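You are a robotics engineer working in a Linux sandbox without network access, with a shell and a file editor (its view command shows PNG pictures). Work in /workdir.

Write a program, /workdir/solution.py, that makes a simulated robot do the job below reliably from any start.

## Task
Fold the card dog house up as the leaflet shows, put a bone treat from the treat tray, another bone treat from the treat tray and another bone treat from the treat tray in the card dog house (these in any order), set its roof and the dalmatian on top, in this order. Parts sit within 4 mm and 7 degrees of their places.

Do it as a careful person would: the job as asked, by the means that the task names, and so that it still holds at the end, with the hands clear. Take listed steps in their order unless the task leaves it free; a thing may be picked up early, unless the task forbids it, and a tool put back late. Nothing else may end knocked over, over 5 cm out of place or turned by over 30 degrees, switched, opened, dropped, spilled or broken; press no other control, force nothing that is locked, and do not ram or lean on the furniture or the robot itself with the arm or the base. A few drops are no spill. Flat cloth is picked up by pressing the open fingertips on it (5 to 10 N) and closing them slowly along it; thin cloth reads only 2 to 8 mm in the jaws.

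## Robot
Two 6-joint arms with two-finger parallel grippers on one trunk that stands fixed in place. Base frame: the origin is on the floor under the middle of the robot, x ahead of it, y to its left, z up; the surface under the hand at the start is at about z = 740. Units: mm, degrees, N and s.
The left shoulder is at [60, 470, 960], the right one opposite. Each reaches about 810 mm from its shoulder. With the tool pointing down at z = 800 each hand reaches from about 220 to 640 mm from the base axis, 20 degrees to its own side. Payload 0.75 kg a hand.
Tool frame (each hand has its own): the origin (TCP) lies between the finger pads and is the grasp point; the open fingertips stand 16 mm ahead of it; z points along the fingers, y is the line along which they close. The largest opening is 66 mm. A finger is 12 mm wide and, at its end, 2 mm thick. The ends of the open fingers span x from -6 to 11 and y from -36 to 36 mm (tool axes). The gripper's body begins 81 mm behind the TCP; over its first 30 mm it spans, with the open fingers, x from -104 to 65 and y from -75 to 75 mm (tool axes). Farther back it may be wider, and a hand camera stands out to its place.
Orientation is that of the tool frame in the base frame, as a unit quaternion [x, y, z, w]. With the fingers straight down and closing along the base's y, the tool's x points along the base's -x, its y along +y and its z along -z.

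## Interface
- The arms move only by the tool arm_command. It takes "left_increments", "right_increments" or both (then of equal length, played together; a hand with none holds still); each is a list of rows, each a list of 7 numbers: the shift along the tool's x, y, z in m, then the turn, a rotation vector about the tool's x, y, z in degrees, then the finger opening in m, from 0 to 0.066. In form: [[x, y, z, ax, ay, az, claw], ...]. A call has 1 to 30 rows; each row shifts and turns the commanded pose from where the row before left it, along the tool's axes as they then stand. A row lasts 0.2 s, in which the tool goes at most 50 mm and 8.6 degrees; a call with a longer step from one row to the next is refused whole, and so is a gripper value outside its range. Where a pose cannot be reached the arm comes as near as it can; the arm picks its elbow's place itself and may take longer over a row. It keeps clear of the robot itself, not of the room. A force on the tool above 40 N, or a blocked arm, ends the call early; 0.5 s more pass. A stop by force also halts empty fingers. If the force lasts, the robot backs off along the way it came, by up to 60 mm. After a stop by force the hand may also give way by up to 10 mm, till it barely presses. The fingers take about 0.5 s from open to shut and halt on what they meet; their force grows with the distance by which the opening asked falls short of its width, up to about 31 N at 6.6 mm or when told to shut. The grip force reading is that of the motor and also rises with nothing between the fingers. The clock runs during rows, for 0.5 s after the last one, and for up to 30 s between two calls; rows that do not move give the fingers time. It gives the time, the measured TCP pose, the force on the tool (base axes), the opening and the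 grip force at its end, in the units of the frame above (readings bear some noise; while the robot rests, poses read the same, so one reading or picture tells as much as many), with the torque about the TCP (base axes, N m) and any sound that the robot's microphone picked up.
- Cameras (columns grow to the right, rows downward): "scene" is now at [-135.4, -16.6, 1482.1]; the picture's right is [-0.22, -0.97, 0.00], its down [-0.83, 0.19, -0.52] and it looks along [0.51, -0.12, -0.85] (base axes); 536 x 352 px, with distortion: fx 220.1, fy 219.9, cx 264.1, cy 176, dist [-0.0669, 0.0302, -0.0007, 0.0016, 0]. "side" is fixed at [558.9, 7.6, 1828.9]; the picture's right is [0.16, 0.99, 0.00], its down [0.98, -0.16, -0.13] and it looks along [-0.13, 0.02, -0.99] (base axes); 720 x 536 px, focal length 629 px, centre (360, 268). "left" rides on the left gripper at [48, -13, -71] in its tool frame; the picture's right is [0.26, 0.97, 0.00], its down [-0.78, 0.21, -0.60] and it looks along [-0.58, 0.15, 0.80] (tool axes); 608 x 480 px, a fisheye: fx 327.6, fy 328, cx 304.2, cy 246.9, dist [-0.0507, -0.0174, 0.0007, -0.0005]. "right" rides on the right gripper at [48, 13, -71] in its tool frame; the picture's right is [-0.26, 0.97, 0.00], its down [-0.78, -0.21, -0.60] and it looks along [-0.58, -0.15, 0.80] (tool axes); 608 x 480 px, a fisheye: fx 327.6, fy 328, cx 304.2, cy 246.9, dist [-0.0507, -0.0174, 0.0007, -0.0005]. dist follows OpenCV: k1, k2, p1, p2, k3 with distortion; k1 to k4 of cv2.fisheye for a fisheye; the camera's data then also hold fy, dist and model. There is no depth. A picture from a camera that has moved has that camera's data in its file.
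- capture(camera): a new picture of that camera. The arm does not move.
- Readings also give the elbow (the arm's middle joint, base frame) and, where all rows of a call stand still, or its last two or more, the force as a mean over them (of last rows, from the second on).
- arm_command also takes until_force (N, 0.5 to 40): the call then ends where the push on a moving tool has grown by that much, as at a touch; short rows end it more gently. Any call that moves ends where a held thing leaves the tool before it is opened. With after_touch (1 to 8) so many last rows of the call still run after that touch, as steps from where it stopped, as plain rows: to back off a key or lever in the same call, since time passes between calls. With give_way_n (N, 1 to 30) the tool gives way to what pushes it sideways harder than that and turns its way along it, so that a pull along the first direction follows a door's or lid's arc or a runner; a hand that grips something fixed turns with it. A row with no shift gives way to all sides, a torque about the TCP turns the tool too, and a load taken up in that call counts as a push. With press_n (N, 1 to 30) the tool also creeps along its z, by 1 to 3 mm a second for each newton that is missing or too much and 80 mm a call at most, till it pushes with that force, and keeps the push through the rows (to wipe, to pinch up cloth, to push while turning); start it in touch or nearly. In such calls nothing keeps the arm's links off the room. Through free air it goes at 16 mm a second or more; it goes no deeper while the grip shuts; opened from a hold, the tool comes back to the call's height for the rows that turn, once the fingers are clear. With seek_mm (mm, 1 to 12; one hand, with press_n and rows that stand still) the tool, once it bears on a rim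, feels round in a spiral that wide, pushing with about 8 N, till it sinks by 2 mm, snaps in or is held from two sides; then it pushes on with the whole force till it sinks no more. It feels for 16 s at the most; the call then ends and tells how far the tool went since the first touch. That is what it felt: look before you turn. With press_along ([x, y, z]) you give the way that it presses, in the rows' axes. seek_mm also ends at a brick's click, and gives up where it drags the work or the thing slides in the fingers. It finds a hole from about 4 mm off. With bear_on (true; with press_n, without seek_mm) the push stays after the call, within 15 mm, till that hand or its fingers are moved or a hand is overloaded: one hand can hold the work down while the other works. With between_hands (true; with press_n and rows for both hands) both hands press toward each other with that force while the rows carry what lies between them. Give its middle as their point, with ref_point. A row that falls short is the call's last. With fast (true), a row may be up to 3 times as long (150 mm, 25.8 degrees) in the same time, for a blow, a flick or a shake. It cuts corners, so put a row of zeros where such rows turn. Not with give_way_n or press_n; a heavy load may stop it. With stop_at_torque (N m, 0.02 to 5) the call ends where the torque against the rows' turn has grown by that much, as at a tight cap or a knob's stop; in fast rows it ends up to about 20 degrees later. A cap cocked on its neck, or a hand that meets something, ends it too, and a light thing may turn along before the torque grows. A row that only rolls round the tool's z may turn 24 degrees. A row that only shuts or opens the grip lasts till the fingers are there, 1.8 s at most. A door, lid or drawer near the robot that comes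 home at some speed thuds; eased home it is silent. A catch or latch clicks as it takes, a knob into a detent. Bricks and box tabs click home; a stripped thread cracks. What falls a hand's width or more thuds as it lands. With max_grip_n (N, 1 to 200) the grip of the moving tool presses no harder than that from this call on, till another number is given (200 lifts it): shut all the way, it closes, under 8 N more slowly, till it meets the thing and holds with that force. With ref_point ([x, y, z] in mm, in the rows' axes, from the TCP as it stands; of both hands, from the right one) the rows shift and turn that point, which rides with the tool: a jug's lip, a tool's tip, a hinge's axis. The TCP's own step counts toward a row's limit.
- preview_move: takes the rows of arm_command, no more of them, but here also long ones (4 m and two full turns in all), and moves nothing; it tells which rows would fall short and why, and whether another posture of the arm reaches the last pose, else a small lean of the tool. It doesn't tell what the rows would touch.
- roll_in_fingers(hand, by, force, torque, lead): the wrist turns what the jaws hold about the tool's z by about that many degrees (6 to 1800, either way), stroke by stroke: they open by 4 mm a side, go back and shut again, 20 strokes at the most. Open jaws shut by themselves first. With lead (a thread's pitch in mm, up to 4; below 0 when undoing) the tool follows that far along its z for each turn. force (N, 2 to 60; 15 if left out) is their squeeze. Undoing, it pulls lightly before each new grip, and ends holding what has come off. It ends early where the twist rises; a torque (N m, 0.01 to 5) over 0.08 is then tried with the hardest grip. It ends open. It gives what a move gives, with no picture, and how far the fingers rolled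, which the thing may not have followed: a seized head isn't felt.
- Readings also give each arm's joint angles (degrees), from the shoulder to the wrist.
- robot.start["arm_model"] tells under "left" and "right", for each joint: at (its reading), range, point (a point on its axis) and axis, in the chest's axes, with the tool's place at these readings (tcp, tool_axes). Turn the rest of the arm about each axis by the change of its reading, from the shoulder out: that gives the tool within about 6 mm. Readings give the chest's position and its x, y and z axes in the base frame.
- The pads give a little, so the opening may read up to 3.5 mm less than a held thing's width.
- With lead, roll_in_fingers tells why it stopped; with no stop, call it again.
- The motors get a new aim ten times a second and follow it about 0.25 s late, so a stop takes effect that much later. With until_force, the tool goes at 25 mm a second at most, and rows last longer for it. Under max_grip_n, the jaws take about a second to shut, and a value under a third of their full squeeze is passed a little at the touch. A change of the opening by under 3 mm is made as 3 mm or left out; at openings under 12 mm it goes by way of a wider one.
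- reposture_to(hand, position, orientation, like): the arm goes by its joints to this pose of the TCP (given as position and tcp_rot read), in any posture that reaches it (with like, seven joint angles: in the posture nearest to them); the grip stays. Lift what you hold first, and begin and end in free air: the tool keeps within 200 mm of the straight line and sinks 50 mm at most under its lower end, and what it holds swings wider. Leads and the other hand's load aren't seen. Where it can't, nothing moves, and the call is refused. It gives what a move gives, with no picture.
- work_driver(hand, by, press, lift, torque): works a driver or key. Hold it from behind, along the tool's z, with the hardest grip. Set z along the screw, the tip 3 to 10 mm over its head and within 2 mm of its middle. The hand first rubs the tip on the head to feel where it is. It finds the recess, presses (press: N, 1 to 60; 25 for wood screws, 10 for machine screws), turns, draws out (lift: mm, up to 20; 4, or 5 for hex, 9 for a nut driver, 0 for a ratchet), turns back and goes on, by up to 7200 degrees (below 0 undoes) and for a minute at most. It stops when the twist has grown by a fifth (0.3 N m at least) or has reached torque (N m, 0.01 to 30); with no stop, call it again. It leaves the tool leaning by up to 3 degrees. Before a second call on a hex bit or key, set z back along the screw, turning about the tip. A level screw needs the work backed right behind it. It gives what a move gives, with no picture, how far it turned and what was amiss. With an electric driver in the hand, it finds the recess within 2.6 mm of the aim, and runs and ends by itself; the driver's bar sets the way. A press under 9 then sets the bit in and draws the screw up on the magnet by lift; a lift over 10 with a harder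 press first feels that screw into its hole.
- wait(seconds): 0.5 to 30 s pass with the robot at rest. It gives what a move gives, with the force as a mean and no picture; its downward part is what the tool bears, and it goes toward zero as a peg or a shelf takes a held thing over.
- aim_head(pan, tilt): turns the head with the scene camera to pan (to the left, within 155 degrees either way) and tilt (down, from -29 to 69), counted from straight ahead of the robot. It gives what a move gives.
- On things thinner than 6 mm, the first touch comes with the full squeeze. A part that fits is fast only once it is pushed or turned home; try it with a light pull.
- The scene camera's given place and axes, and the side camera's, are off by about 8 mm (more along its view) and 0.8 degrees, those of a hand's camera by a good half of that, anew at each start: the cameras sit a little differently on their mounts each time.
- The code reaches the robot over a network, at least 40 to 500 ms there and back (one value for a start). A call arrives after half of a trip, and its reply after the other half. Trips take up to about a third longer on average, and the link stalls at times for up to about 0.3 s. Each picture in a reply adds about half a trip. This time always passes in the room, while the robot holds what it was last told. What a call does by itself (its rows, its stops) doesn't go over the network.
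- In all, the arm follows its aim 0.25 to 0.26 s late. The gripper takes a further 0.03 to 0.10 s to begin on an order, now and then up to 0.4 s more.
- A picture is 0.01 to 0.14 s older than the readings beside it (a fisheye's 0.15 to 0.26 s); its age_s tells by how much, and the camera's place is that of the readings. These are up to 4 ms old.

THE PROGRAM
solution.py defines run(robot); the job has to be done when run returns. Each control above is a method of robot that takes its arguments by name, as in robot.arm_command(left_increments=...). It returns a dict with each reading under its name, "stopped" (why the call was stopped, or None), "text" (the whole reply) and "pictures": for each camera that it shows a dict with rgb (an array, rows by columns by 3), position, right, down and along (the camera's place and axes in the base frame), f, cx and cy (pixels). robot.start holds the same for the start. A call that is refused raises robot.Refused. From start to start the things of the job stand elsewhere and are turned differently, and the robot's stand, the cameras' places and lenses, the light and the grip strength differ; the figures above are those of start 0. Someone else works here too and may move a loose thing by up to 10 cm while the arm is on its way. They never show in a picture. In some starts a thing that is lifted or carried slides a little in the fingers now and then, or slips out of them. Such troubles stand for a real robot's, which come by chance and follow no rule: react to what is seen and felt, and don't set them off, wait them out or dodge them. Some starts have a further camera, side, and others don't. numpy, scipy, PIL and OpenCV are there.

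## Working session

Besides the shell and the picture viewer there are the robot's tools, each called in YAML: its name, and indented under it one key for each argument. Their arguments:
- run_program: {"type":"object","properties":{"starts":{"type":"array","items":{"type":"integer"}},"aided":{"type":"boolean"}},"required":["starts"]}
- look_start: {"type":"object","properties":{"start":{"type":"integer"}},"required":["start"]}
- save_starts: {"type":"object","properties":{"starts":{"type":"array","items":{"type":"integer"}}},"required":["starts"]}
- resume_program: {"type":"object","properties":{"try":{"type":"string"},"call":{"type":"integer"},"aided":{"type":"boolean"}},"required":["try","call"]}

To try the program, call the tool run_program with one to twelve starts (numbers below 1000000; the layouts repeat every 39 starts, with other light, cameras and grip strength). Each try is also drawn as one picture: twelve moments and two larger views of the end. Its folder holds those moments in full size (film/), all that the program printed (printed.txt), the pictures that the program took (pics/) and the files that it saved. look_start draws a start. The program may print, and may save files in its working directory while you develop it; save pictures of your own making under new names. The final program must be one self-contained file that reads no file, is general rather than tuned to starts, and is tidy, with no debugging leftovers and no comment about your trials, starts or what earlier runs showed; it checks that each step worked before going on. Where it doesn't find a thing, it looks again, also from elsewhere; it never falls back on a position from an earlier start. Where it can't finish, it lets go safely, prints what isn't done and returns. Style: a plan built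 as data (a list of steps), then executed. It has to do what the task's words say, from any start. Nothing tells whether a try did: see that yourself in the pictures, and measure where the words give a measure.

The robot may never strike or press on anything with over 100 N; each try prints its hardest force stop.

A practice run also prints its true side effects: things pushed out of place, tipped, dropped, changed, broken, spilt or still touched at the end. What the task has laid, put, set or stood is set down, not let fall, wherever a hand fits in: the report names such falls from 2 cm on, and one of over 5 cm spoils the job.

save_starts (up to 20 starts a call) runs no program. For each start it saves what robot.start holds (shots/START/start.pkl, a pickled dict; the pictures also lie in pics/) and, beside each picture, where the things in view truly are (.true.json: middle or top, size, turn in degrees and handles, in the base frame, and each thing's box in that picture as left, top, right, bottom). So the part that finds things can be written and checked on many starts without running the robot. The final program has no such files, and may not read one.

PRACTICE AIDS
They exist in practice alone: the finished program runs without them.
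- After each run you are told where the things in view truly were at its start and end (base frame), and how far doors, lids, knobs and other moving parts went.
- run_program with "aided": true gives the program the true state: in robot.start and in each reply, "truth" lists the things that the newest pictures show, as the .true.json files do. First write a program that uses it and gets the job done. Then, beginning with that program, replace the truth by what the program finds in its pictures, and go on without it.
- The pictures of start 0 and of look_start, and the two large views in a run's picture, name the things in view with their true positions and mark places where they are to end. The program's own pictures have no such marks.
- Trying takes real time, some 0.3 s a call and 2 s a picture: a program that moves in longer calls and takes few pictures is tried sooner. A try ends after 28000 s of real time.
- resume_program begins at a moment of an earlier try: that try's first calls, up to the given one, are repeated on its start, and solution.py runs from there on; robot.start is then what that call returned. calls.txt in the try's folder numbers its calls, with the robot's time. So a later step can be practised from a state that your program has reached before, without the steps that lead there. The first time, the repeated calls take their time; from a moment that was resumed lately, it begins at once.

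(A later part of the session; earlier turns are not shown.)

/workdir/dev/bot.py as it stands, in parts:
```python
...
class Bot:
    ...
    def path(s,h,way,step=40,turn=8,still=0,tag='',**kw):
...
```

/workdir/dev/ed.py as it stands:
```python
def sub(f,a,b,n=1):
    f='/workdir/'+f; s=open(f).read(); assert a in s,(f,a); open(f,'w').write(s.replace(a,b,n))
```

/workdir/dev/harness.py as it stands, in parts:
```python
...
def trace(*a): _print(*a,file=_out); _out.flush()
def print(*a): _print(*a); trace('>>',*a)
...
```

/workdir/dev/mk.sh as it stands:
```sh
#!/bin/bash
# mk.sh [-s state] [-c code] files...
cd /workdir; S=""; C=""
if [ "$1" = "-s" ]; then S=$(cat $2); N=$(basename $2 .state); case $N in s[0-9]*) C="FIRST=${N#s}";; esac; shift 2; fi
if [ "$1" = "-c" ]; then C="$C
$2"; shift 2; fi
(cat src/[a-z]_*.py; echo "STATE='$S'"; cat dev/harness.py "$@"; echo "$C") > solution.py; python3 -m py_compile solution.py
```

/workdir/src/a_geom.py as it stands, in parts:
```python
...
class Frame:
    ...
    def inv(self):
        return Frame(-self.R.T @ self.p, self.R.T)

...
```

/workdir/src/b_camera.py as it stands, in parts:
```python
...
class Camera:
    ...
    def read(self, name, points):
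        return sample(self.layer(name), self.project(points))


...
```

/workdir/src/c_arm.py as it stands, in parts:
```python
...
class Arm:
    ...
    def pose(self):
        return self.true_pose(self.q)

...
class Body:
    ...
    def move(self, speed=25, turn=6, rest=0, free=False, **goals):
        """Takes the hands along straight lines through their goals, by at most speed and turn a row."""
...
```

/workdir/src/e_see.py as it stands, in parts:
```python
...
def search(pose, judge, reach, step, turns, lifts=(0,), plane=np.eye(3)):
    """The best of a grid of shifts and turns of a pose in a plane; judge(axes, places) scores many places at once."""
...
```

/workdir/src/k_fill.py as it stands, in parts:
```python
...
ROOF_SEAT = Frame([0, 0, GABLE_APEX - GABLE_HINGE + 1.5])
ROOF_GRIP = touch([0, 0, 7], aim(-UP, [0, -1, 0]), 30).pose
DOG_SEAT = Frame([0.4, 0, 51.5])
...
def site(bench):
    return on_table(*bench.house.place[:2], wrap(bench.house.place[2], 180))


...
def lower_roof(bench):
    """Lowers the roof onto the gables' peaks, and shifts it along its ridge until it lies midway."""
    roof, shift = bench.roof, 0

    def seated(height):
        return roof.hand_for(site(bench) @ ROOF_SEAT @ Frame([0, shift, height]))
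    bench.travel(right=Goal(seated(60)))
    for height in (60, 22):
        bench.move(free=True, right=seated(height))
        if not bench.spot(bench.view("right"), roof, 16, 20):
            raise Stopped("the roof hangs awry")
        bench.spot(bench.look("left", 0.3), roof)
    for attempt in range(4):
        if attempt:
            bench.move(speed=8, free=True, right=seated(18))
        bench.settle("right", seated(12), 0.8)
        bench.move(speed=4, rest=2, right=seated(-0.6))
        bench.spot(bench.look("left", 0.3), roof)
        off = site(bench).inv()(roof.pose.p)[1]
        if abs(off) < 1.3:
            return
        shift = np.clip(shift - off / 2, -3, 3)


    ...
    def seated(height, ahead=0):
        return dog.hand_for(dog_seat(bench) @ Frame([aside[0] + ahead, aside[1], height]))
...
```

```bash
cd /workdir && cat > dev/roofs.py <<'E'
import sys,glob,re,numpy as np
for d in sorted(sum([glob.glob(f'/workdir/runs/{r}_start*') for r in sys.argv[1:]],[])):
    t=open(d+'/trace.txt').read()
    if 'MARK s11' not in t: continue
    a=t[t.index('MARK s11'):]
    out=[]
    for l in a.splitlines():
        m=re.search(r'spot (\w) roof \w+ q\S+ rel \[([^\]]*)\]',l)
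        if m:
            p=np.array(m[2].split(),float)
            if abs(p[1])<20 and p[2]<110: out.append('%s%+.1f'%(m[1],p[1]))
        if l.startswith('STEP 11'): out.append('|')
        if 'lowered' in l: out.append('L')
    yaw=re.findall(r'survey \[([^\]]*)\]',t)[-1].split()[2]
    print(d[-11:],yaw,' '.join(out))
E
python3 dev/roofs.py 049 052; ls runs/052_start89; grep -h "" runs/052_start89/*.json 2>/dev/null | head -5
```

```text
049_start65 181.7 l+1.0 r+1.1 l+1.3 | r+1.5 l+1.2 r+1.2 l+1.2 l+0.7 L l+0.8
049_start70 357.7 l+1.7 l-1.5 l+2.1 l-0.6 r-0.6 l-1.0 | r-1.2 l-1.2 r-1.3 l-1.4 l-0.5 L l-0.6
049_start71 2.1 l+1.0 r+1.2 l+0.9 | r+0.8 l+1.4 r+0.8 l+1.7 l+2.0 L r+0.9 l+1.1 r+0.9 l+1.2 l+1.7 L l+1.8
049_start73 179.4 l+0.3 r+0.1 l+0.4 | r+0.1 l-1.6 r-0.1 l-1.1 l-1.6 L l-1.4
049_start74 182.5 l-0.3 r+0.3 l-6.2 r-6.8 r-6.7 r-6.9 l-6.8 l-0.3 r+0.5 l-2.6 r-2.6 r-2.6 r-2.6 l-6.7 l+8.1 l-0.9 r-0.7 l+3.7 r+3.1 r+3.3 r+3.3 l+6.2 l-7.2 l-0.9 r-0.3 l-8.9 r-10.1 r-10.0 r-9.9 l-0.1 r-0.0 l-6.4 r-6.8 r-6.6 r-6.5 l+1.5 l+7.1 l-6.1 l-1.0 r-1.8 l-6.1 r-7.1 r-7.2 r-7.3 l+0.1 r+0.5 l-5.3 r-5.7 r-5.2 r-5.2 l-6.2 l+8.3 l+0.7 r+0.9 l+3.7 r+3.0 r+3.0 r+2.9 l+4.9 l-2.9 l+4.5 l-6.2 r-5.9 l-7.5 r-7.7 r-8.0 r-8.2 l+5.4 l-6.3 l+0.2 r+0.2 l+4.5 r+3.7 r+4.0 r+4.2 l-6.7 l+3.3 l-5.3 l+6.0 r+6.7 l+9.0 |
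049_start75 180.6 l-0.9 r-0.8 l-1.0 | r-0.8 l-1.1 r-1.1 l-1.2 l-1.5 L l-1.5
049_start76 361.9 l+0.1 r+0.3 l+0.2 | r+0.2 l+1.4 r+0.5 l+1.2 l+2.1 L l+1.9
049_start77 361.1 l-0.2 r-0.5 l-0.6 | r-0.7 l+1.4 r-0.1 l+1.1 l+2.6 L l+2.7
049_start78 357.4 l+0.3 r+0.9 l+0.5 | r+0.8 l+0.8 r+0.7 l+0.8 l+2.3 L l+2.8
049_start79 179. l-0.6 r-1.0 l-0.7 | r-0.6 l+0.2 r-0.5 l-0.1 l+0.3 L l+0.1
052_start72 361.1 l-0.6 r-0.5 l-0.8 | r-0.7 l-0.3 r-0.6 l-0.3 l+0.5 L l+0.7
052_start74 356.5 l-0.4 r-0.4 l-0.3 | r-0.1 l+0.2 r-0.1 l+0.1 l+0.7 L l+0.4
052_start80 179.9 l-0.6 r-0.7 l-0.6 | r-0.7 l-0.8 r-0.6 l-0.7 l-0.5 L r+0.4 l+0.7 r+0.4 l+0.7 l+0.7 L l+0.7
052_start81 359.5 l-0.4 r-0.5 l-0.7 | r-0.8 l-0.5 r-0.9 l-0.5 l+0.8 L l+0.8
052_start82 359.8 l-1.0 r-0.9 l-1.2 | r-1.2 l-0.4 r-1.2 l-0.8 l-0.5 L l-0.6
052_start83 179.6 l-0.4 r-0.3 l-0.5 | r-0.6 l-1.2 r-0.5 l-1.1 l-1.0 L r-1.0 l-1.0 r-0.9 l-1.0 l-1.2 L l-1.1
052_start84 359.6 l+0.5 r+0.8 l+0.8 | r+1.1 l+1.9 r+1.3 l+1.9 l+3.9 L l+4.1
052_start85 178.2 l-0.8 r-1.1 l-1.0 | r-0.8 l-0.5 r-0.8 l-0.5 l-0.3 L l-0.3
052_start86 2.1 l+1.6 l-1.4 l+1.3 l+0.5 r+0.6 l+0.5 | r+0.3 l+0.3 r+0.0 l+0.2 l-0.1 L l+0.0
052_start87 180. l-1.2 r-1.8 l-1.5 | r-1.4 l-0.8 r-1.3 l-1.0 l-1.5 L l-1.2
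052_start88 180.2 l+0.6 r+0.4 l+0.5 | r+0.6 l+0.2 r+0.7 l+0.7 l+0.2 L l-0.0 r-0.7 l-1.0 r-0.6 l-0.8 l-0.2 L l-0.1
052_start89 360.4 l+1.2 r+1.2 l+1.6 | r+1.3 l+1.2 r+1.1 l+1.5 l+2.2 L l+2.5
calls.txt
end.state
film
film.png
forces.txt
log.pkl
pics
printed.txt
s0.state
s1.state
s10.state
s11.state
s12.state
s2.state
s3.state
s4.state
s5.state
s6.state
s7.state
s8.state
s9.state
solution.py
trace.txt
```

View /workdir/runs/052_start89/film.png

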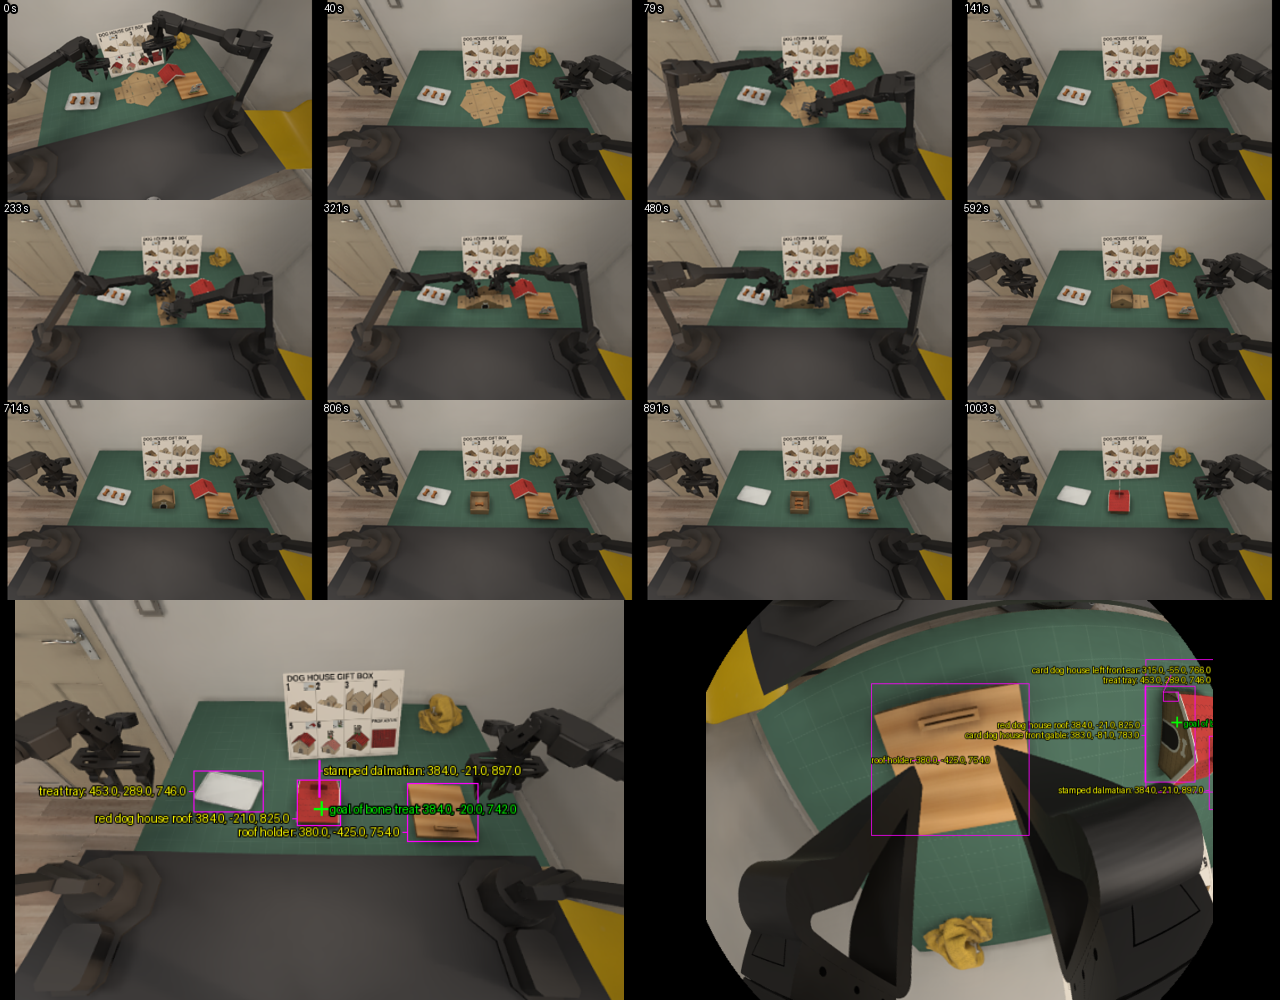

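```bash
cd /workdir && cat > dev/e.py <<'E'
from ed import sub
sub('src/k_fill.py','''ROOF_GRIP = touch''','''ROOF_LEEWAY = -0.5      # the right hand tends to take the roof to the left as it sets the dalmatian in
ROOF_GRIP = touch''')
sub('src/k_fill.py','roof, shift = bench.roof, 0','roof, shift = bench.roof, ROOF_LEEWAY')
sub('src/k_fill.py','''    for attempt in range(4):
        if attempt:
            bench.move(speed=8, free=True, right=seated(18))''','''    for attempt in range(6):
        if attempt:
            bench.move(speed=8, free=True, right=seated(18))''')
sub('src/k_fill.py','''        off = site(bench).inv()(roof.pose.p)[1]
        if abs(off) < 1.3:''','''        off = site(bench).inv()(roof.pose.p)[1] - ROOF_LEEWAY
        if abs(off) < 1.1:''')
E
python3 -c "import sys; sys.path.insert(0,'dev'); exec(open('dev/e.py').read())" && dev/mk.sh && du -sh runs; df -h /workdir | tail -1; for s in 72 74 80 81 82 83 84 85 86 87 88 89; do grep -H ">>" runs/052_start$s/trace.txt | grep -v "All steps"; done; for s in 72 74 80 81 82 83 84 85 86 87 88 89; do echo $s $(grep -oE "\|[0-9]+\|" runs/052_start$s/forces.txt | tr -d '|' | sort -n | tail -1); done | tr '\n' ';'
```

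```text
6.4G	runs
/dev/vda        252G  8.1G   74G  10% /
72 25;74 21;80 22;81 26;82 22;83 26;84 23;85 23;86 25;87 24;88 25;89 22;
```

run_program:
  starts: [90,91,92,93,94,95,96,97,98,99,100,101]

```text
start 90: the program ran to its end; ended at 1058 s after 597 calls; force stops 0; side effects: none; picture: runs/053_start90/film.png
truly, at the start (base frame, mm): card dog house middle [416.0, 70.0, 741.0], turned 91.0 degrees; bone treat middle [493.0, 310.0, 753.0], turned -3.0 degrees; card dog house inside top [412.0, 70.0, 742.0], turned 91.0 degrees; bone treat middle [492.0, 434.0, 753.0], turned 11.0 degrees; bone treat middle [493.0, 372.0, 753.0], turned 4.0 degrees; red dog house roof middle [510.0, -283.0, 792.0], turned 104.0 degrees; stamped dalmatian middle [399.0, -272.0, 804.0], turned -76.0 degrees; card dog house left back ear middle [338.0, -25.0, 741.0], turned to 0.0 degrees (shut 90.0, open 0.0); card dog house left inner wall middle [420.0, -83.0, 741.0], turned to -0.0 degrees (shut 90.0, open 0.0); card dog house left wall top middle [419.0, -55.0, 741.0], turned to -0.0 degrees (shut 90.0, open 0.0); card dog house left outer wall middle [419.0, -27.0, 741.0], turned to 0.0 degrees (shut 90.0, open 0.0); card dog house back gable middle [319.0, 68.0, 741.0], turned to -0.0 degrees (shut 90.0, open 0.0); card dog house left front ear middle [499.0, -21.0, 741.0], turned to -0.0 degrees (shut 90.0, open 0.0); roof holder middle [475.0, -253.0, 754.0], turned -76.0 degrees; card dog house right inner wall middle [413.0, 223.0, 741.0], turned to -0.0 degrees (shut 90.0, open 0.0); card dog house right back ear middle [334.0, 161.0, 741.0], turned to 0.0 degrees (shut 90.0, open 0.0)
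truly, at the end (base frame, mm): card dog house middle [373.0, -13.0, 741.0], turned 0.0 degrees; bone treat middle [373.0, -9.0, 750.0], turned 90.0 degrees; card dog house inside top [373.0, -9.0, 742.0], turned 0.0 degrees; bone treat middle [340.0, -12.0, 750.0], turned 89.0 degrees; bone treat middle [406.0, -12.0, 750.0], turned 90.0 degrees; red dog house roof middle [373.0, -15.0, 825.0], turned -180.0 degrees; stamped dalmatian middle [373.0, -15.0, 897.0], turned 0.0 degrees; treat tray middle [493.0, 372.0, 746.0], turned 4.0 degrees; roof holder middle [475.0, -253.0, 754.0], turned -76.0 degrees; card dog house front gable middle [374.0, -70.0, 783.0], turned to 89.1 degrees (shut 90.0, open 0.0); card dog house left front ear middle [305.0, -45.0, 766.0], turned to 89.5 degrees (shut 90.0, open 0.0); card dog house left wall top middle [305.0, -13.0, 793.0], turned to 88.0 degrees (shut 90.0, open 0.0); card dog house back gable middle [373.0, 43.0, 783.0], turned to 89.4 degrees (shut 90.0, open 0.0)
truly, parts that move: card dog house left back ear turns from 90 (shut) to 0 (open) degrees: 0 at the start, -27.5 to 150.4 on the way, 89.5 at the end; card dog house left inner wall turns from 90 (shut) to 0 (open) degrees: -0 at the start, -0.1 to 102.3 on the way, 92 at the end; card dog house left wall top turns from 90 (shut) to 0 (open) degrees: -0 at the start, -0 to 100.1 on the way, 88 at the end; card dog house left outer wall turns from 90 (shut) to 0 (open) degrees: 0 at the start, -0.1 to 90.4 on the way, 89.5 at the end; card dog house back gable turns from 90 (shut) to 0 (open) degrees: -0 at the start, -0 to 152.5 on the way, 89.4 at the end; card dog house left front ear turns from 90 (shut) to 0 (open) degrees: -0 at the start, -27.6 to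 140.9 on the way, 89.5 at the end; card dog house right inner wall turns from 90 (shut) to 0 (open) degrees: -0 at the start, -0 to 98.5 on the way, 91.6 at the end; card dog house right back ear turns from 90 (shut) to 0 (open) degrees: 0 at the start, -27.5 to 142.7 on the way, 89.5 at the end
All steps are done.

start 91: the program ran to its end; ended at 1125 s after 594 calls; force stops 0; side effects: none; picture: runs/053_start91/film.png
truly, at the start (base frame, mm): card dog house middle [290.0, -76.0, 741.0], turned 150.0 degrees; bone treat middle [460.0, 207.0, 753.0], turned -143.0 degrees; card dog house inside top [288.0, -79.0, 742.0], turned 150.0 degrees; bone treat middle [433.0, 263.0, 753.0], turned -150.0 degrees; bone treat middle [406.0, 319.0, 753.0], turned -157.0 degrees; red dog house roof middle [403.0, -289.0, 793.0], turned 56.0 degrees; stamped dalmatian middle [278.0, -328.0, 804.0], turned -106.0 degrees; card dog house left back ear middle [330.0, -192.0, 741.0], turned to 0.0 degrees (shut 90.0, open 0.0); card dog house front gable middle [340.0, 8.0, 741.0], turned to -0.0 degrees (shut 90.0, open 0.0); card dog house left wall top middle [398.0, -139.0, 741.0], turned to 0.0 degrees (shut 90.0, open 0.0); card dog house left inner wall middle [422.0, -154.0, 741.0], turned to 0.0 degrees (shut 90.0, open 0.0); card dog house left outer wall middle [374.0, -125.0, 741.0], turned to -0.0 degrees (shut 90.0, open 0.0); card dog house right front ear middle [251.0, 40.0, 741.0], turned to 0.0 degrees (shut 90.0, open 0.0); card dog house back gable middle [241.0, -160.0, 741.0], turned to 0.0 degrees (shut 90.0, open 0.0); roof holder middle [353.0, -349.0, 754.0], turned -106.0 degrees; card dog house left front ear middle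 [411.0, -54.0, 741.0], turned to -0.0 degrees (shut 90.0, open 0.0)
truly, at the end (base frame, mm): card dog house middle [363.0, -35.0, 741.0], turned 180.0 degrees; bone treat middle [363.0, -29.0, 750.0], turned -88.0 degrees; card dog house inside top [363.0, -39.0, 742.0], turned 180.0 degrees; bone treat middle [331.0, -36.0, 750.0], turned -90.0 degrees; bone treat middle [397.0, -33.0, 750.0], turned -89.0 degrees; red dog house roof middle [363.0, -37.0, 825.0], turned 0.0 degrees; stamped dalmatian middle [364.0, -37.0, 897.0], turned 180.0 degrees; roof holder middle [353.0, -349.0, 754.0], turned -106.0 degrees; treat tray middle [433.0, 265.0, 746.0], turned -151.0 degrees; card dog house back gable middle [363.0, -92.0, 783.0], turned to 88.8 degrees (shut 90.0, open 0.0); card dog house right back ear middle [295.0, -67.0, 766.0], turned to 89.5 degrees (shut 90.0, open 0.0); card dog house right wall top middle [295.0, -35.0, 793.0], turned to 89.9 degrees (shut 90.0, open 0.0); card dog house right outer wall middle [292.0, -35.0, 767.0], turned to 89.5 degrees (shut 90.0, open 0.0); card dog house right inner wall middle [297.0, -35.0, 767.0], turned to 90.0 degrees (shut 90.0, open 0.0); card dog house left back ear middle [432.0, -68.0, 766.0], turned to 89.5 degrees (shut 90.0, open 0.0)
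truly, parts that move: card dog house left back ear turns from 90 (shut) to 0 (open) degrees: 0 at the start, -25.2 to 149.6 on the way, 89.5 at the end; card dog house front gable turns from 90 (shut) to 0 (open) degrees: -0 at the start, -0 to 151 on the way, 89 at the end; card dog house left wall top turns from 90 (shut) to 0 (open) degrees: 0 at the start, 0 to 103.4 on the way, 90.1 at the end; card dog house left inner wall turns from 90 (shut) to 0 (open) degrees: 0 at the start, 0 to 96.7 on the way, 90.2 at the end; card dog house left outer wall turns from 90 (shut) to 0 (open) degrees: -0 at the start, -0.1 to 90.5 on the way, 89.5 at the end; card dog house right front ear turns from 90 (shut) to 0 (open) degrees: 0 at the start, -24 to 150.1 on the way, 89.5 at the end; card dog house back gable turns from 90 (shut) to 0 (open) degrees: 0 at the start, 0 to 151.4 on the way, 88.8 at the end; card dog house left front ear turns from 90 (shut) to 0 (open) degrees: -0 at the start, -24 to 138.9 on the way, 89.5 at the end
All steps are done.

start 92: the program ran to its end; ended at 1046 s after 558 calls; force stops 0; side effects: none; picture: runs/053_start92/film.png
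truly, at the start (base frame, mm): card dog house middle [373.0, 110.0, 741.0], turned -167.0 degrees; bone treat middle [318.0, 443.0, 753.0], turned 75.0 degrees; card dog house inside top [374.0, 106.0, 742.0], turned -167.0 degrees; bone treat middle [430.0, 389.0, 753.0], turned 61.0 degrees; bone treat middle [374.0, 416.0, 753.0], turned 68.0 degrees; red dog house roof middle [425.0, -210.0, 792.0], turned 21.0 degrees; stamped dalmatian middle [280.0, -297.0, 804.0], turned -97.0 degrees; card dog house right back ear middle [301.0, 11.0, 741.0], turned to 0.0 degrees (shut 90.0, open 0.0); card dog house right outer wall middle [279.0, 89.0, 741.0], turned to 0.0 degrees (shut 90.0, open 0.0); card dog house right wall top middle [251.0, 82.0, 741.0], turned to -0.0 degrees (shut 90.0, open 0.0); card dog house right inner wall middle [224.0, 76.0, 741.0], turned to -0.0 degrees (shut 90.0, open 0.0); card dog house back gable middle [395.0, 15.0, 741.0], turned to -0.0 degrees (shut 90.0, open 0.0); treat tray middle [374.0, 416.0, 746.0], turned 68.0 degrees; card dog house right front ear middle [265.0, 168.0, 741.0], turned to 0.0 degrees (shut 90.0, open 0.0); card dog house left back ear middle [482.0, 52.0, 741.0], turned to 0.0 degrees (shut 90.0, open 0.0); card dog house front gable middle [352.0, 205.0, 741.0], turned to -0.0 degrees (shut 90.0, open 0.0)
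truly, at the end (base frame, mm): card dog house middle [350.0, -6.0, 741.0], turned -180.0 degrees; bone treat middle [349.0, -1.0, 750.0], turned -90.0 degrees; card dog house inside top [350.0, -10.0, 742.0], turned -180.0 degrees; bone treat middle [318.0, -4.0, 750.0], turned -90.0 degrees; bone treat middle [382.0, -4.0, 750.0], turned -90.0 degrees; red dog house roof middle [350.0, -6.0, 825.0], turned 0.0 degrees; stamped dalmatian middle [350.0, -6.0, 897.0], turned 180.0 degrees; treat tray middle [374.0, 416.0, 746.0], turned 68.0 degrees; roof holder middle [357.0, -306.0, 754.0], turned -97.0 degrees; card dog house back gable middle [350.0, -62.0, 783.0], turned to 89.8 degrees (shut 90.0, open 0.0); card dog house front gable middle [350.0, 51.0, 783.0], turned to 89.1 degrees (shut 90.0, open 0.0); card dog house right back ear middle [282.0, -38.0, 766.0], turned to 89.5 degrees (shut 90.0, open 0.0); card dog house right front ear middle [282.0, 26.0, 766.0], turned to 89.5 degrees (shut 90.0, open 0.0)
truly, parts that move: card dog house right back ear turns from 90 (shut) to 0 (open) degrees: 0 at the start, -27.5 to 142.1 on the way, 89.5 at the end; card dog house right outer wall turns from 90 (shut) to 0 (open) degrees: 0 at the start, -0.1 to 90.4 on the way, 89.5 at the end; card dog house right wall top turns from 90 (shut) to 0 (open) degrees: -0 at the start, -0 to 100.4 on the way, 90 at the end; card dog house right inner wall turns from 90 (shut) to 0 (open) degrees: -0 at the start, -0.1 to 96.4 on the way, 90 at the end; card dog house back gable turns from 90 (shut) to 0 (open) degrees: -0 at the start, -0 to 152.5 on the way, 89.8 at the end; card dog house right front ear turns from 90 (shut) to 0 (open) degrees: 0 at the start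, -27.5 to 156.1 on the way, 89.5 at the end; card dog house left back ear turns from 90 (shut) to 0 (open) degrees: 0 at the start, -27.5 to 150.2 on the way, 89.5 at the end; card dog house front gable turns from 90 (shut) to 0 (open) degrees: -0 at the start, -0 to 153.1 on the way, 89.1 at the end
All steps are done.

start 93: the program ran to its end; ended at 972 s after 554 calls; force stops 0; side effects: none; picture: runs/053_start93/film.png
truly, at the start (base frame, mm): card dog house middle [304.0, -84.0, 741.0], turned -128.0 degrees; bone treat middle [315.0, 256.0, 753.0], turned 134.0 degrees; card dog house inside top [307.0, -86.0, 742.0], turned -128.0 degrees; bone treat middle [367.0, 290.0, 753.0], turned 127.0 degrees; bone treat middle [419.0, 324.0, 753.0], turned 120.0 degrees; red dog house roof middle [418.0, -344.0, 792.0], turned 18.0 degrees; stamped dalmatian middle [276.0, -376.0, 804.0], turned -86.0 degrees; card dog house back gable middle [381.0, -144.0, 741.0], turned to -0.0 degrees (shut 90.0, open 0.0); card dog house right back ear middle [310.0, -206.0, 741.0], turned to 0.0 degrees (shut 90.0, open 0.0); roof holder middle [354.0, -369.0, 754.0], turned -86.0 degrees; card dog house left back ear middle [424.0, -60.0, 741.0], turned to 0.0 degrees (shut 90.0, open 0.0); card dog house right outer wall middle [244.0, -160.0, 741.0], turned to 0.0 degrees (shut 90.0, open 0.0); card dog house right wall top middle [227.0, -183.0, 741.0], turned to -0.0 degrees (shut 90.0, open 0.0); card dog house right inner wall middle [210.0, -205.0, 741.0], turned to -0.0 degrees (shut 90.0, open 0.0); card dog house left outer wall middle [363.0, -7.0, 741.0], turned to 0.0 degrees (shut 90.0, open 0.0); card dog house left front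 ear middle [297.0, 39.0, 741.0], turned to -0.0 degrees (shut 90.0, open 0.0)
truly, at the end (base frame, mm): card dog house middle [368.0, -35.0, 741.0], turned 180.0 degrees; bone treat middle [368.0, -32.0, 750.0], turned -91.0 degrees; card dog house inside top [368.0, -39.0, 742.0], turned 180.0 degrees; bone treat middle [336.0, -33.0, 750.0], turned -90.0 degrees; red dog house roof middle [368.0, -36.0, 825.0], turned 0.0 degrees; stamped dalmatian middle [369.0, -36.0, 897.0], turned 179.0 degrees; roof holder middle [354.0, -369.0, 754.0], turned -85.0 degrees; treat tray middle [367.0, 290.0, 746.0], turned 127.0 degrees; card dog house back gable middle [368.0, -92.0, 783.0], turned to 89.4 degrees (shut 90.0, open 0.0); card dog house right back ear middle [300.0, -67.0, 766.0], turned to 89.5 degrees (shut 90.0, open 0.0); card dog house right wall top middle [300.0, -35.0, 793.0], turned to 88.8 degrees (shut 90.0, open 0.0); card dog house right outer wall middle [297.0, -35.0, 767.0], turned to 89.5 degrees (shut 90.0, open 0.0); card dog house right inner wall middle [302.0, -35.0, 768.0], turned to 91.3 degrees (shut 90.0, open 0.0)
truly, parts that move: card dog house back gable turns from 90 (shut) to 0 (open) degrees: -0 at the start, -0 to 151.7 on the way, 89.4 at the end; card dog house right back ear turns from 90 (shut) to 0 (open) degrees: 0 at the start, -26.1 to 142.2 on the way, 89.5 at the end; card dog house left back ear turns from 90 (shut) to 0 (open) degrees: 0 at the start, -26.1 to 149.7 on the way, 89.5 at the end; card dog house right outer wall turns from 90 (shut) to 0 (open) degrees: 0 at the start, -0.4 to 90.5 on the way, 89.5 at the end; card dog house right wall top turns from 90 (shut) to 0 (open) degrees: -0 at the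 start, -0 to 99.7 on the way, 88.8 at the end; card dog house right inner wall turns from 90 (shut) to 0 (open) degrees: -0 at the start, -0.1 to 100.5 on the way, 91.3 at the end; card dog house left outer wall turns from 90 (shut) to 0 (open) degrees: 0 at the start, -0.2 to 90.4 on the way, 89.5 at the end; card dog house left front ear turns from 90 (shut) to 0 (open) degrees: -0 at the start, -27.5 to 139.6 on the way, 89.5 at the end
All steps are done.

start 94: the program ran to its end; ended at 992 s after 554 calls; force stops 0; side effects: none; picture: runs/053_start94/film.png
truly, at the start (base frame, mm): card dog house middle [450.0, -76.0, 741.0], turned -92.0 degrees; bone treat middle [413.0, 354.0, 753.0], turned 151.0 degrees; card dog house inside top [454.0, -76.0, 742.0], turned -92.0 degrees; bone treat middle [387.0, 298.0, 753.0], turned 158.0 degrees; bone treat middle [360.0, 242.0, 753.0], turned 165.0 degrees; red dog house roof middle [415.0, -364.0, 796.0], turned 29.0 degrees; stamped dalmatian middle [290.0, -385.0, 804.0], turned -95.0 degrees; card dog house front gable middle [353.0, -73.0, 741.0], turned to -0.0 degrees (shut 90.0, open 0.0); card dog house left front ear middle [373.0, 19.0, 741.0], turned to -0.0 degrees (shut 90.0, open 0.0); card dog house right front ear middle [367.0, -166.0, 741.0], turned to 0.0 degrees (shut 90.0, open 0.0); card dog house left inner wall middle [455.0, 77.0, 741.0], turned to -0.0 degrees (shut 90.0, open 0.0); card dog house left wall top middle [454.0, 49.0, 741.0], turned to -0.0 degrees (shut 90.0, open 0.0); card dog house left outer wall middle [453.0, 21.0, 741.0], turned to 0.0 degrees (shut 90.0, open 0.0); card dog house right outer wall middle [447.0, -173.0, 741.0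], turned to 0.0 degrees (shut 90.0, open 0.0); card dog house right wall top middle [447.0, -201.0, 741.0], turned to -0.0 degrees (shut 90.0, open 0.0); card dog house right inner wall middle [446.0, -229.0, 741.0], turned to -0.0 degrees (shut 90.0, open 0.0)
truly, at the end (base frame, mm): card dog house middle [368.0, -22.0, 741.0], turned -177.0 degrees; bone treat middle [367.0, -15.0, 750.0], turned -88.0 degrees; card dog house inside top [369.0, -26.0, 742.0], turned -177.0 degrees; bone treat middle [340.0, -22.0, 750.0], turned -88.0 degrees; bone treat middle [404.0, -17.0, 750.0], turned -87.0 degrees; red dog house roof middle [369.0, -23.0, 825.0], turned 3.0 degrees; stamped dalmatian middle [369.0, -23.0, 897.0], turned -177.0 degrees; roof holder middle [368.0, -391.0, 754.0], turned -94.0 degrees; treat tray middle [387.0, 298.0, 746.0], turned 158.0 degrees; card dog house back gable middle [371.0, -78.0, 783.0], turned to 90.5 degrees (shut 90.0, open 0.0); card dog house right back ear middle [302.0, -57.0, 765.0], turned to 89.5 degrees (shut 90.0, open 0.0); card dog house right wall top middle [300.0, -26.0, 793.0], turned to 89.3 degrees (shut 90.0, open 0.0); card dog house right outer wall middle [298.0, -26.0, 767.0], turned to 89.5 degrees (shut 90.0, open 0.0); card dog house right inner wall middle [302.0, -26.0, 768.0], turned to 90.8 degrees (shut 90.0, open 0.0); card dog house front gable middle [365.0, 34.0, 783.0], turned to 89.3 degrees (shut 90.0, open 0.0)
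truly, parts that move: card dog house front gable turns from 90 (shut) to 0 (open) degrees: -0 at the start, -0 to 151.3 on the way, 89.3 at the end; card dog house left front ear turns from 90 (shut) to 0 (open) degrees: -0 at the start, -24.9 to 138.6 on the way, 89.5 at the end; card dog house right front ear turns from 90 (shut) to 0 (open) degrees: 0 at the start, -24.9 to 147.9 on the way, 89.5 at the end; card dog house left inner wall turns from 90 (shut) to 0 (open) degrees: -0 at the start, -0.1 to 95.8 on the way, 90.7 at the end; card dog house left wall top turns from 90 (shut) to 0 (open) degrees: -0 at the start, -0 to 102.8 on the way, 89.6 at the end; card dog house left outer wall turns from 90 (shut) to 0 (open) degrees: 0 at the start, -0.1 to 90.5 on the way, 89.5 at the end; card dog house right outer wall turns from 90 (shut) to 0 (open) degrees: 0 at the start, -0.3 to 90.5 on the way, 89.5 at the end; card dog house right wall top turns from 90 (shut) to 0 (open) degrees: -0 at the start, -0 to 103.7 on the way, 89.3 at the end
All steps are done.

start 95: the program ran to its end; ended at 1176 s after 590 calls; force stops 0; side effects: none; picture: runs/053_start95/film.png
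truly, at the start (base frame, mm): card dog house middle [349.0, 1.0, 741.0], turned -80.0 degrees; bone treat middle [369.0, 333.0, 753.0], turned 84.0 degrees; card dog house inside top [353.0, 1.0, 742.0], turned -80.0 degrees; bone treat middle [308.0, 344.0, 753.0], turned 91.0 degrees; bone treat middle [430.0, 323.0, 753.0], turned 77.0 degrees; red dog house roof middle [453.0, -329.0, 792.0], turned 105.0 degrees; stamped dalmatian middle [268.0, -361.0, 804.0], turned -93.0 degrees; card dog house right outer wall middle [365.0, -95.0, 741.0], turned to 0.0 degrees (shut 90.0, open 0.0); card dog house right wall top middle [370.0, -123.0, 741.0], turned to -0.0 degrees (shut 90.0, open 0.0); card dog house right front ear middle [285.0, -104.0, 741.0], turned to 0.0 degrees (shut 90.0, open 0.0); card dog house right inner wall middle [374.0, -151.0, 741.0], turned to -0.0 degrees (shut 90.0, open 0.0); card dog house right back ear middle [443.0, -78.0, 741.0], turned to 0.0 degrees (shut 90.0, open 0.0); card dog house front gable middle [252.0, -16.0, 741.0], turned to -0.0 degrees (shut 90.0, open 0.0); card dog house back gable middle [445.0, 17.0, 741.0], turned to -0.0 degrees (shut 90.0, open 0.0); card dog house left outer wall middle [332.0, 96.0, 741.0], turned to 0.0 degrees (shut 90.0, open 0.0); card dog house left inner wall middle [323.0, 152.0, 741.0], turned to -0.0 degrees (shut 90.0, open 0.0)
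truly, at the end (base frame, mm): card dog house middle [364.0, -13.0, 741.0], turned -1.0 degrees; bone treat middle [365.0, -11.0, 750.0], turned -90.0 degrees; card dog house inside top [365.0, -9.0, 742.0], turned -1.0 degrees; bone treat middle [330.0, -10.0, 750.0], turned -92.0 degrees; bone treat middle [399.0, -15.0, 750.0], turned -91.0 degrees; red dog house roof middle [364.0, -14.0, 825.0], turned 179.0 degrees; stamped dalmatian middle [364.0, -13.0, 897.0], turned -1.0 degrees; roof holder middle [346.0, -364.0, 754.0], turned -93.0 degrees; treat tray middle [369.0, 333.0, 746.0], turned 84.0 degrees; card dog house front gable middle [363.0, -69.0, 783.0], turned to 89.8 degrees (shut 90.0, open 0.0); card dog house back gable middle [366.0, 42.0, 783.0], turned to 90.3 degrees (shut 90.0, open 0.0); card dog house left front ear middle [295.0, -43.0, 766.0], turned to 89.5 degrees (shut 90.0, open 0.0); card dog house left wall top middle [296.0, -12.0, 793.0], turned to 88.5 degrees (shut 90.0, open 0.0)
truly, parts that move: card dog house right outer wall turns from 90 (shut) to 0 (open) degrees: 0 at the start, -0.5 to 90.5 on the way, 89.5 at the end; card dog house right wall top turns from 90 (shut) to 0 (open) degrees: -0 at the start, -0 to 100.5 on the way, 89.1 at the end; card dog house right front ear turns from 90 (shut) to 0 (open) degrees: 0 at the start, -27.5 to 147.6 on the way, 89.5 at the end; card dog house right inner wall turns from 90 (shut) to 0 (open) degrees: -0 at the start, -0.1 to 97.4 on the way, 90.9 at the end; card dog house right back ear turns from 90 (shut) to 0 (open) degrees: 0 at the start, -27.6 to 141.5 on the way, 89.5 at the end; card dog house front gable turns from 90 (shut) to 0 (open) degrees: -0 at the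 start, -0 to 153.1 on the way, 89.8 at the end; card dog house back gable turns from 90 (shut) to 0 (open) degrees: -0 at the start, -0 to 152.2 on the way, 90.3 at the end; card dog house left outer wall turns from 90 (shut) to 0 (open) degrees: 0 at the start, -0.1 to 90.4 on the way, 89.5 at the end
All steps are done.

start 96: the program ran to its end; ended at 1112 s after 611 calls; force stops 0; side effects: none; picture: runs/053_start96/film.png
truly, at the start (base frame, mm): card dog house middle [452.0, 109.0, 741.0], turned -86.0 degrees; bone treat middle [297.0, 455.0, 753.0], turned 170.0 degrees; card dog house inside top [456.0, 109.0, 742.0], turned -86.0 degrees; bone treat middle [312.0, 516.0, 753.0], turned 163.0 degrees; bone treat middle [283.0, 395.0, 753.0], turned 177.0 degrees; red dog house roof middle [401.0, -202.0, 792.0], turned 82.0 degrees; stamped dalmatian middle [281.0, -192.0, 804.0], turned -121.0 degrees; card dog house right front ear middle [379.0, 10.0, 741.0], turned to 0.0 degrees (shut 90.0, open 0.0); card dog house right wall top middle [462.0, -16.0, 741.0], turned to -0.0 degrees (shut 90.0, open 0.0); treat tray middle [297.0, 455.0, 746.0], turned 170.0 degrees; card dog house right inner wall middle [464.0, -44.0, 741.0], turned to -0.0 degrees (shut 90.0, open 0.0); card dog house right outer wall middle [460.0, 12.0, 741.0], turned to 0.0 degrees (shut 90.0, open 0.0); card dog house front gable middle [355.0, 101.0, 741.0], turned to -0.0 degrees (shut 90.0, open 0.0); card dog house right back ear middle [540.0, 23.0, 741.0], turned to 0.0 degrees (shut 90.0, open 0.0); roof holder middle [348.0, -231.0, 754.0], turned -121.0 degrees; card dog house left inner wall middle [440.0, 262.0, 741.0], turned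 to -0.0 degrees (shut 90.0, open 0.0)
truly, at the end (base frame, mm): card dog house middle [358.0, 3.0, 741.0], turned 0.0 degrees; bone treat middle [356.0, 6.0, 750.0], turned -91.0 degrees; card dog house inside top [359.0, 7.0, 742.0], turned 0.0 degrees; bone treat middle [325.0, 3.0, 750.0], turned -92.0 degrees; bone treat middle [390.0, 6.0, 750.0], turned -91.0 degrees; red dog house roof middle [359.0, 4.0, 825.0], turned 0.0 degrees; stamped dalmatian middle [358.0, 3.0, 897.0], turned 0.0 degrees; treat tray middle [297.0, 455.0, 746.0], turned 170.0 degrees; roof holder middle [348.0, -231.0, 754.0], turned -120.0 degrees; card dog house front gable middle [358.0, -54.0, 783.0], turned to 88.6 degrees (shut 90.0, open 0.0); card dog house back gable middle [359.0, 59.0, 783.0], turned to 89.3 degrees (shut 90.0, open 0.0); card dog house left front ear middle [290.0, -29.0, 766.0], turned to 89.5 degrees (shut 90.0, open 0.0); card dog house left back ear middle [290.0, 35.0, 766.0], turned to 89.5 degrees (shut 90.0, open 0.0)
truly, parts that move: card dog house right front ear turns from 90 (shut) to 0 (open) degrees: 0 at the start, -26.2 to 147.2 on the way, 89.5 at the end; card dog house right wall top turns from 90 (shut) to 0 (open) degrees: -0 at the start, -0 to 100.6 on the way, 89.8 at the end; card dog house right inner wall turns from 90 (shut) to 0 (open) degrees: -0 at the start, -0 to 105.1 on the way, 90.3 at the end; card dog house right outer wall turns from 90 (shut) to 0 (open) degrees: 0 at the start, -0.1 to 90.5 on the way, 89.5 at the end; card dog house front gable turns from 90 (shut) to 0 (open) degrees: -0 at the start, -0 to 151.7 on the way, 88.6 at the end; card dog house right back ear turns from 90 (shut) to 0 (open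) degrees: 0 at the start, -27.6 to 137.5 on the way, 89.5 at the end; card dog house left inner wall turns from 90 (shut) to 0 (open) degrees: -0 at the start, -0.1 to 104.5 on the way, 89.6 at the end; card dog house left front ear turns from 90 (shut) to 0 (open) degrees: -0 at the start, -26.2 to 143.9 on the way, 89.5 at the end
All steps are done.

start 97: the program ran to its end; ended at 986 s after 556 calls; force stops 0; side effects: none; picture: runs/053_start97/film.png
truly, at the start (base frame, mm): card dog house middle [469.0, -37.0, 741.0], turned -59.0 degrees; bone treat middle [371.0, 280.0, 753.0], turned -164.0 degrees; card dog house inside top [472.0, -35.0, 742.0], turned -59.0 degrees; bone treat middle [385.0, 219.0, 753.0], turned -157.0 degrees; bone treat middle [357.0, 341.0, 753.0], turned -171.0 degrees; red dog house roof middle [488.0, -305.0, 792.0], turned 69.0 degrees; stamped dalmatian middle [351.0, -399.0, 804.0], turned -89.0 degrees; card dog house right front ear middle [449.0, -158.0, 741.0], turned to 0.0 degrees (shut 90.0, open 0.0); card dog house front gable middle [386.0, -88.0, 741.0], turned to -0.0 degrees (shut 90.0, open 0.0); card dog house left inner wall middle [389.0, 93.0, 741.0], turned to -0.0 degrees (shut 90.0, open 0.0); card dog house left wall top middle [404.0, 70.0, 741.0], turned to -0.0 degrees (shut 90.0, open 0.0); card dog house right outer wall middle [520.0, -120.0, 741.0], turned to 0.0 degrees (shut 90.0, open 0.0); card dog house right wall top middle [534.0, -144.0, 741.0], turned to -0.0 degrees (shut 90.0, open 0.0); card dog house left outer wall middle [418.0, 45.0, 741.0], turned to 0.0 degrees (shut 90.0, open 0.0); card dog house right inner wall middle [549.0, -168.0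, 741.0], turned to -0.0 degrees (shut 90.0, open 0.0); card dog house left front ear middle [352.0, 0.0, 741.0], turned to -0.0 degrees (shut 90.0, open 0.0)
truly, at the end (base frame, mm): card dog house middle [383.0, -21.0, 741.0], turned 2.0 degrees; bone treat middle [382.0, -17.0, 750.0], turned -88.0 degrees; card dog house inside top [383.0, -17.0, 742.0], turned 2.0 degrees; bone treat middle [349.0, -19.0, 750.0], turned -88.0 degrees; bone treat middle [415.0, -15.0, 750.0], turned -88.0 degrees; red dog house roof middle [383.0, -21.0, 825.0], turned 2.0 degrees; stamped dalmatian middle [383.0, -21.0, 897.0], turned 2.0 degrees; roof holder middle [429.0, -397.0, 754.0], turned -89.0 degrees; treat tray middle [371.0, 280.0, 746.0], turned -164.0 degrees; card dog house front gable middle [385.0, -77.0, 783.0], turned to 90.1 degrees (shut 90.0, open 0.0); card dog house left front ear middle [316.0, -55.0, 765.0], turned to 89.5 degrees (shut 90.0, open 0.0); card dog house left wall top middle [314.0, -24.0, 793.0], turned to 90.1 degrees (shut 90.0, open 0.0); card dog house left outer wall middle [312.0, -24.0, 767.0], turned to 89.5 degrees (shut 90.0, open 0.0); card dog house left inner wall middle [317.0, -23.0, 767.0], turned to 89.7 degrees (shut 90.0, open 0.0)
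truly, parts that move: card dog house right front ear turns from 90 (shut) to 0 (open) degrees: 0 at the start, -22.5 to 151 on the way, 89.5 at the end; card dog house front gable turns from 90 (shut) to 0 (open) degrees: -0 at the start, -0 to 150.5 on the way, 90.1 at the end; card dog house left inner wall turns from 90 (shut) to 0 (open) degrees: -0 at the start, -0.1 to 97.4 on the way, 89.7 at the end; card dog house left wall top turns from 90 (shut) to 0 (open) degrees: -0 at the start, -0 to 100.2 on the way, 90.1 at the end; card dog house right outer wall turns from 90 (shut) to 0 (open) degrees: 0 at the start, -0.5 to 90.5 on the way, 89.5 at the end; card dog house right wall top turns from 90 (shut) to 0 (open) degrees: -0 at the start, -0 to 102.3 on the way, 90.4 at the end; card dog house left outer wall turns from 90 (shut) to 0 (open) degrees: 0 at the start, -0.1 to 90.4 on the way, 89.5 at the end; card dog house right inner wall turns from 90 (shut) to 0 (open) degrees: -0 at the start, -0.1 to 103 on the way, 90 at the end
All steps are done.

start 98: the program ran to its end; ended at 1013 s after 583 calls; force stops 0; side effects: none; picture: runs/053_start98/film.png
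truly, at the start (base frame, mm): card dog house middle [426.0, 144.0, 741.0], turned -55.0 degrees; bone treat middle [399.0, 433.0, 753.0], turned 59.0 degrees; card dog house inside top [430.0, 147.0, 742.0], turned -55.0 degrees; bone treat middle [344.0, 462.0, 753.0], turned 66.0 degrees; bone treat middle [289.0, 491.0, 753.0], turned 73.0 degrees; red dog house roof middle [470.0, -292.0, 792.0], turned 91.0 degrees; stamped dalmatian middle [298.0, -247.0, 804.0], turned -78.0 degrees; card dog house right front ear middle [413.0, 22.0, 741.0], turned to 0.0 degrees (shut 90.0, open 0.0); card dog house front gable middle [346.0, 89.0, 741.0], turned to -0.0 degrees (shut 90.0, open 0.0); treat tray middle [344.0, 462.0, 746.0], turned 66.0 degrees; card dog house right outer wall middle [482.0, 65.0, 741.0], turned to 0.0 degrees (shut 90.0, open 0.0); card dog house right wall top middle [498.0, 41.0, 741.0], turned to -0.0 degrees (shut 90.0, open 0.0); card dog house right inner wall middle [514.0, 18.0, 741.0], turned to -0.0 degrees (shut 90.0, open 0.0); card dog house left back ear middle [440.0, 267.0, 741.0], turned to 0.0 degrees (shut 90.0, open 0.0); card dog house left inner wall middle [339.0, 270.0, 741.0], turned to -0.0 degrees (shut 90.0, open 0.0); card dog house left front ear middle [307.0, 175.0, 741.0], turned to -0.0 degrees (shut 90.0, open 0.0)
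truly, at the end (base frame, mm): card dog house middle [361.0, -7.0, 741.0], turned 180.0 degrees; bone treat middle [360.0, -1.0, 750.0], turned -90.0 degrees; card dog house inside top [361.0, -11.0, 742.0], turned 180.0 degrees; bone treat middle [328.0, -5.0, 750.0], turned -92.0 degrees; bone treat middle [392.0, -3.0, 750.0], turned 90.0 degrees; red dog house roof middle [361.0, -8.0, 825.0], turned 180.0 degrees; stamped dalmatian middle [361.0, -9.0, 897.0], turned 180.0 degrees; treat tray middle [344.0, 462.0, 746.0], turned 66.0 degrees; roof holder middle [374.0, -230.0, 754.0], turned -78.0 degrees; card dog house back gable middle [361.0, -64.0, 783.0], turned to 89.3 degrees (shut 90.0, open 0.0); card dog house front gable middle [361.0, 49.0, 783.0], turned to 89.0 degrees (shut 90.0, open 0.0); card dog house right back ear middle [292.0, -39.0, 766.0], turned to 89.5 degrees (shut 90.0, open 0.0); card dog house right front ear middle [292.0, 25.0, 766.0], turned to 89.5 degrees (shut 90.0, open 0.0)
truly, parts that move: card dog house right front ear turns from 90 (shut) to 0 (open) degrees: 0 at the start, -27.5 to 145.7 on the way, 89.5 at the end; card dog house front gable turns from 90 (shut) to 0 (open) degrees: -0 at the start, -0 to 152.1 on the way, 89 at the end; card dog house right outer wall turns from 90 (shut) to 0 (open) degrees: 0 at the start, -0.1 to 90.4 on the way, 89.5 at the end; card dog house right wall top turns from 90 (shut) to 0 (open) degrees: -0 at the start, -0 to 98.5 on the way, 91.1 at the end; card dog house right inner wall turns from 90 (shut) to 0 (open) degrees: -0 at the start, -0.1 to 104.5 on the way, 89.1 at the end; card dog house left back ear turns from 90 (shut) to 0 (open) degrees: 0 at the start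, -32.4 to 153.2 on the way, 89.5 at the end; card dog house left inner wall turns from 90 (shut) to 0 (open) degrees: -0 at the start, -0.2 to 105.1 on the way, 90.6 at the end; card dog house left front ear turns from 90 (shut) to 0 (open) degrees: -0 at the start, -27.5 to 138.9 on the way, 89.5 at the end
All steps are done.

start 99: the program ran to its end; ended at 1323 s after 611 calls; force stops 0; side effects: none; picture: runs/053_start99/film.png
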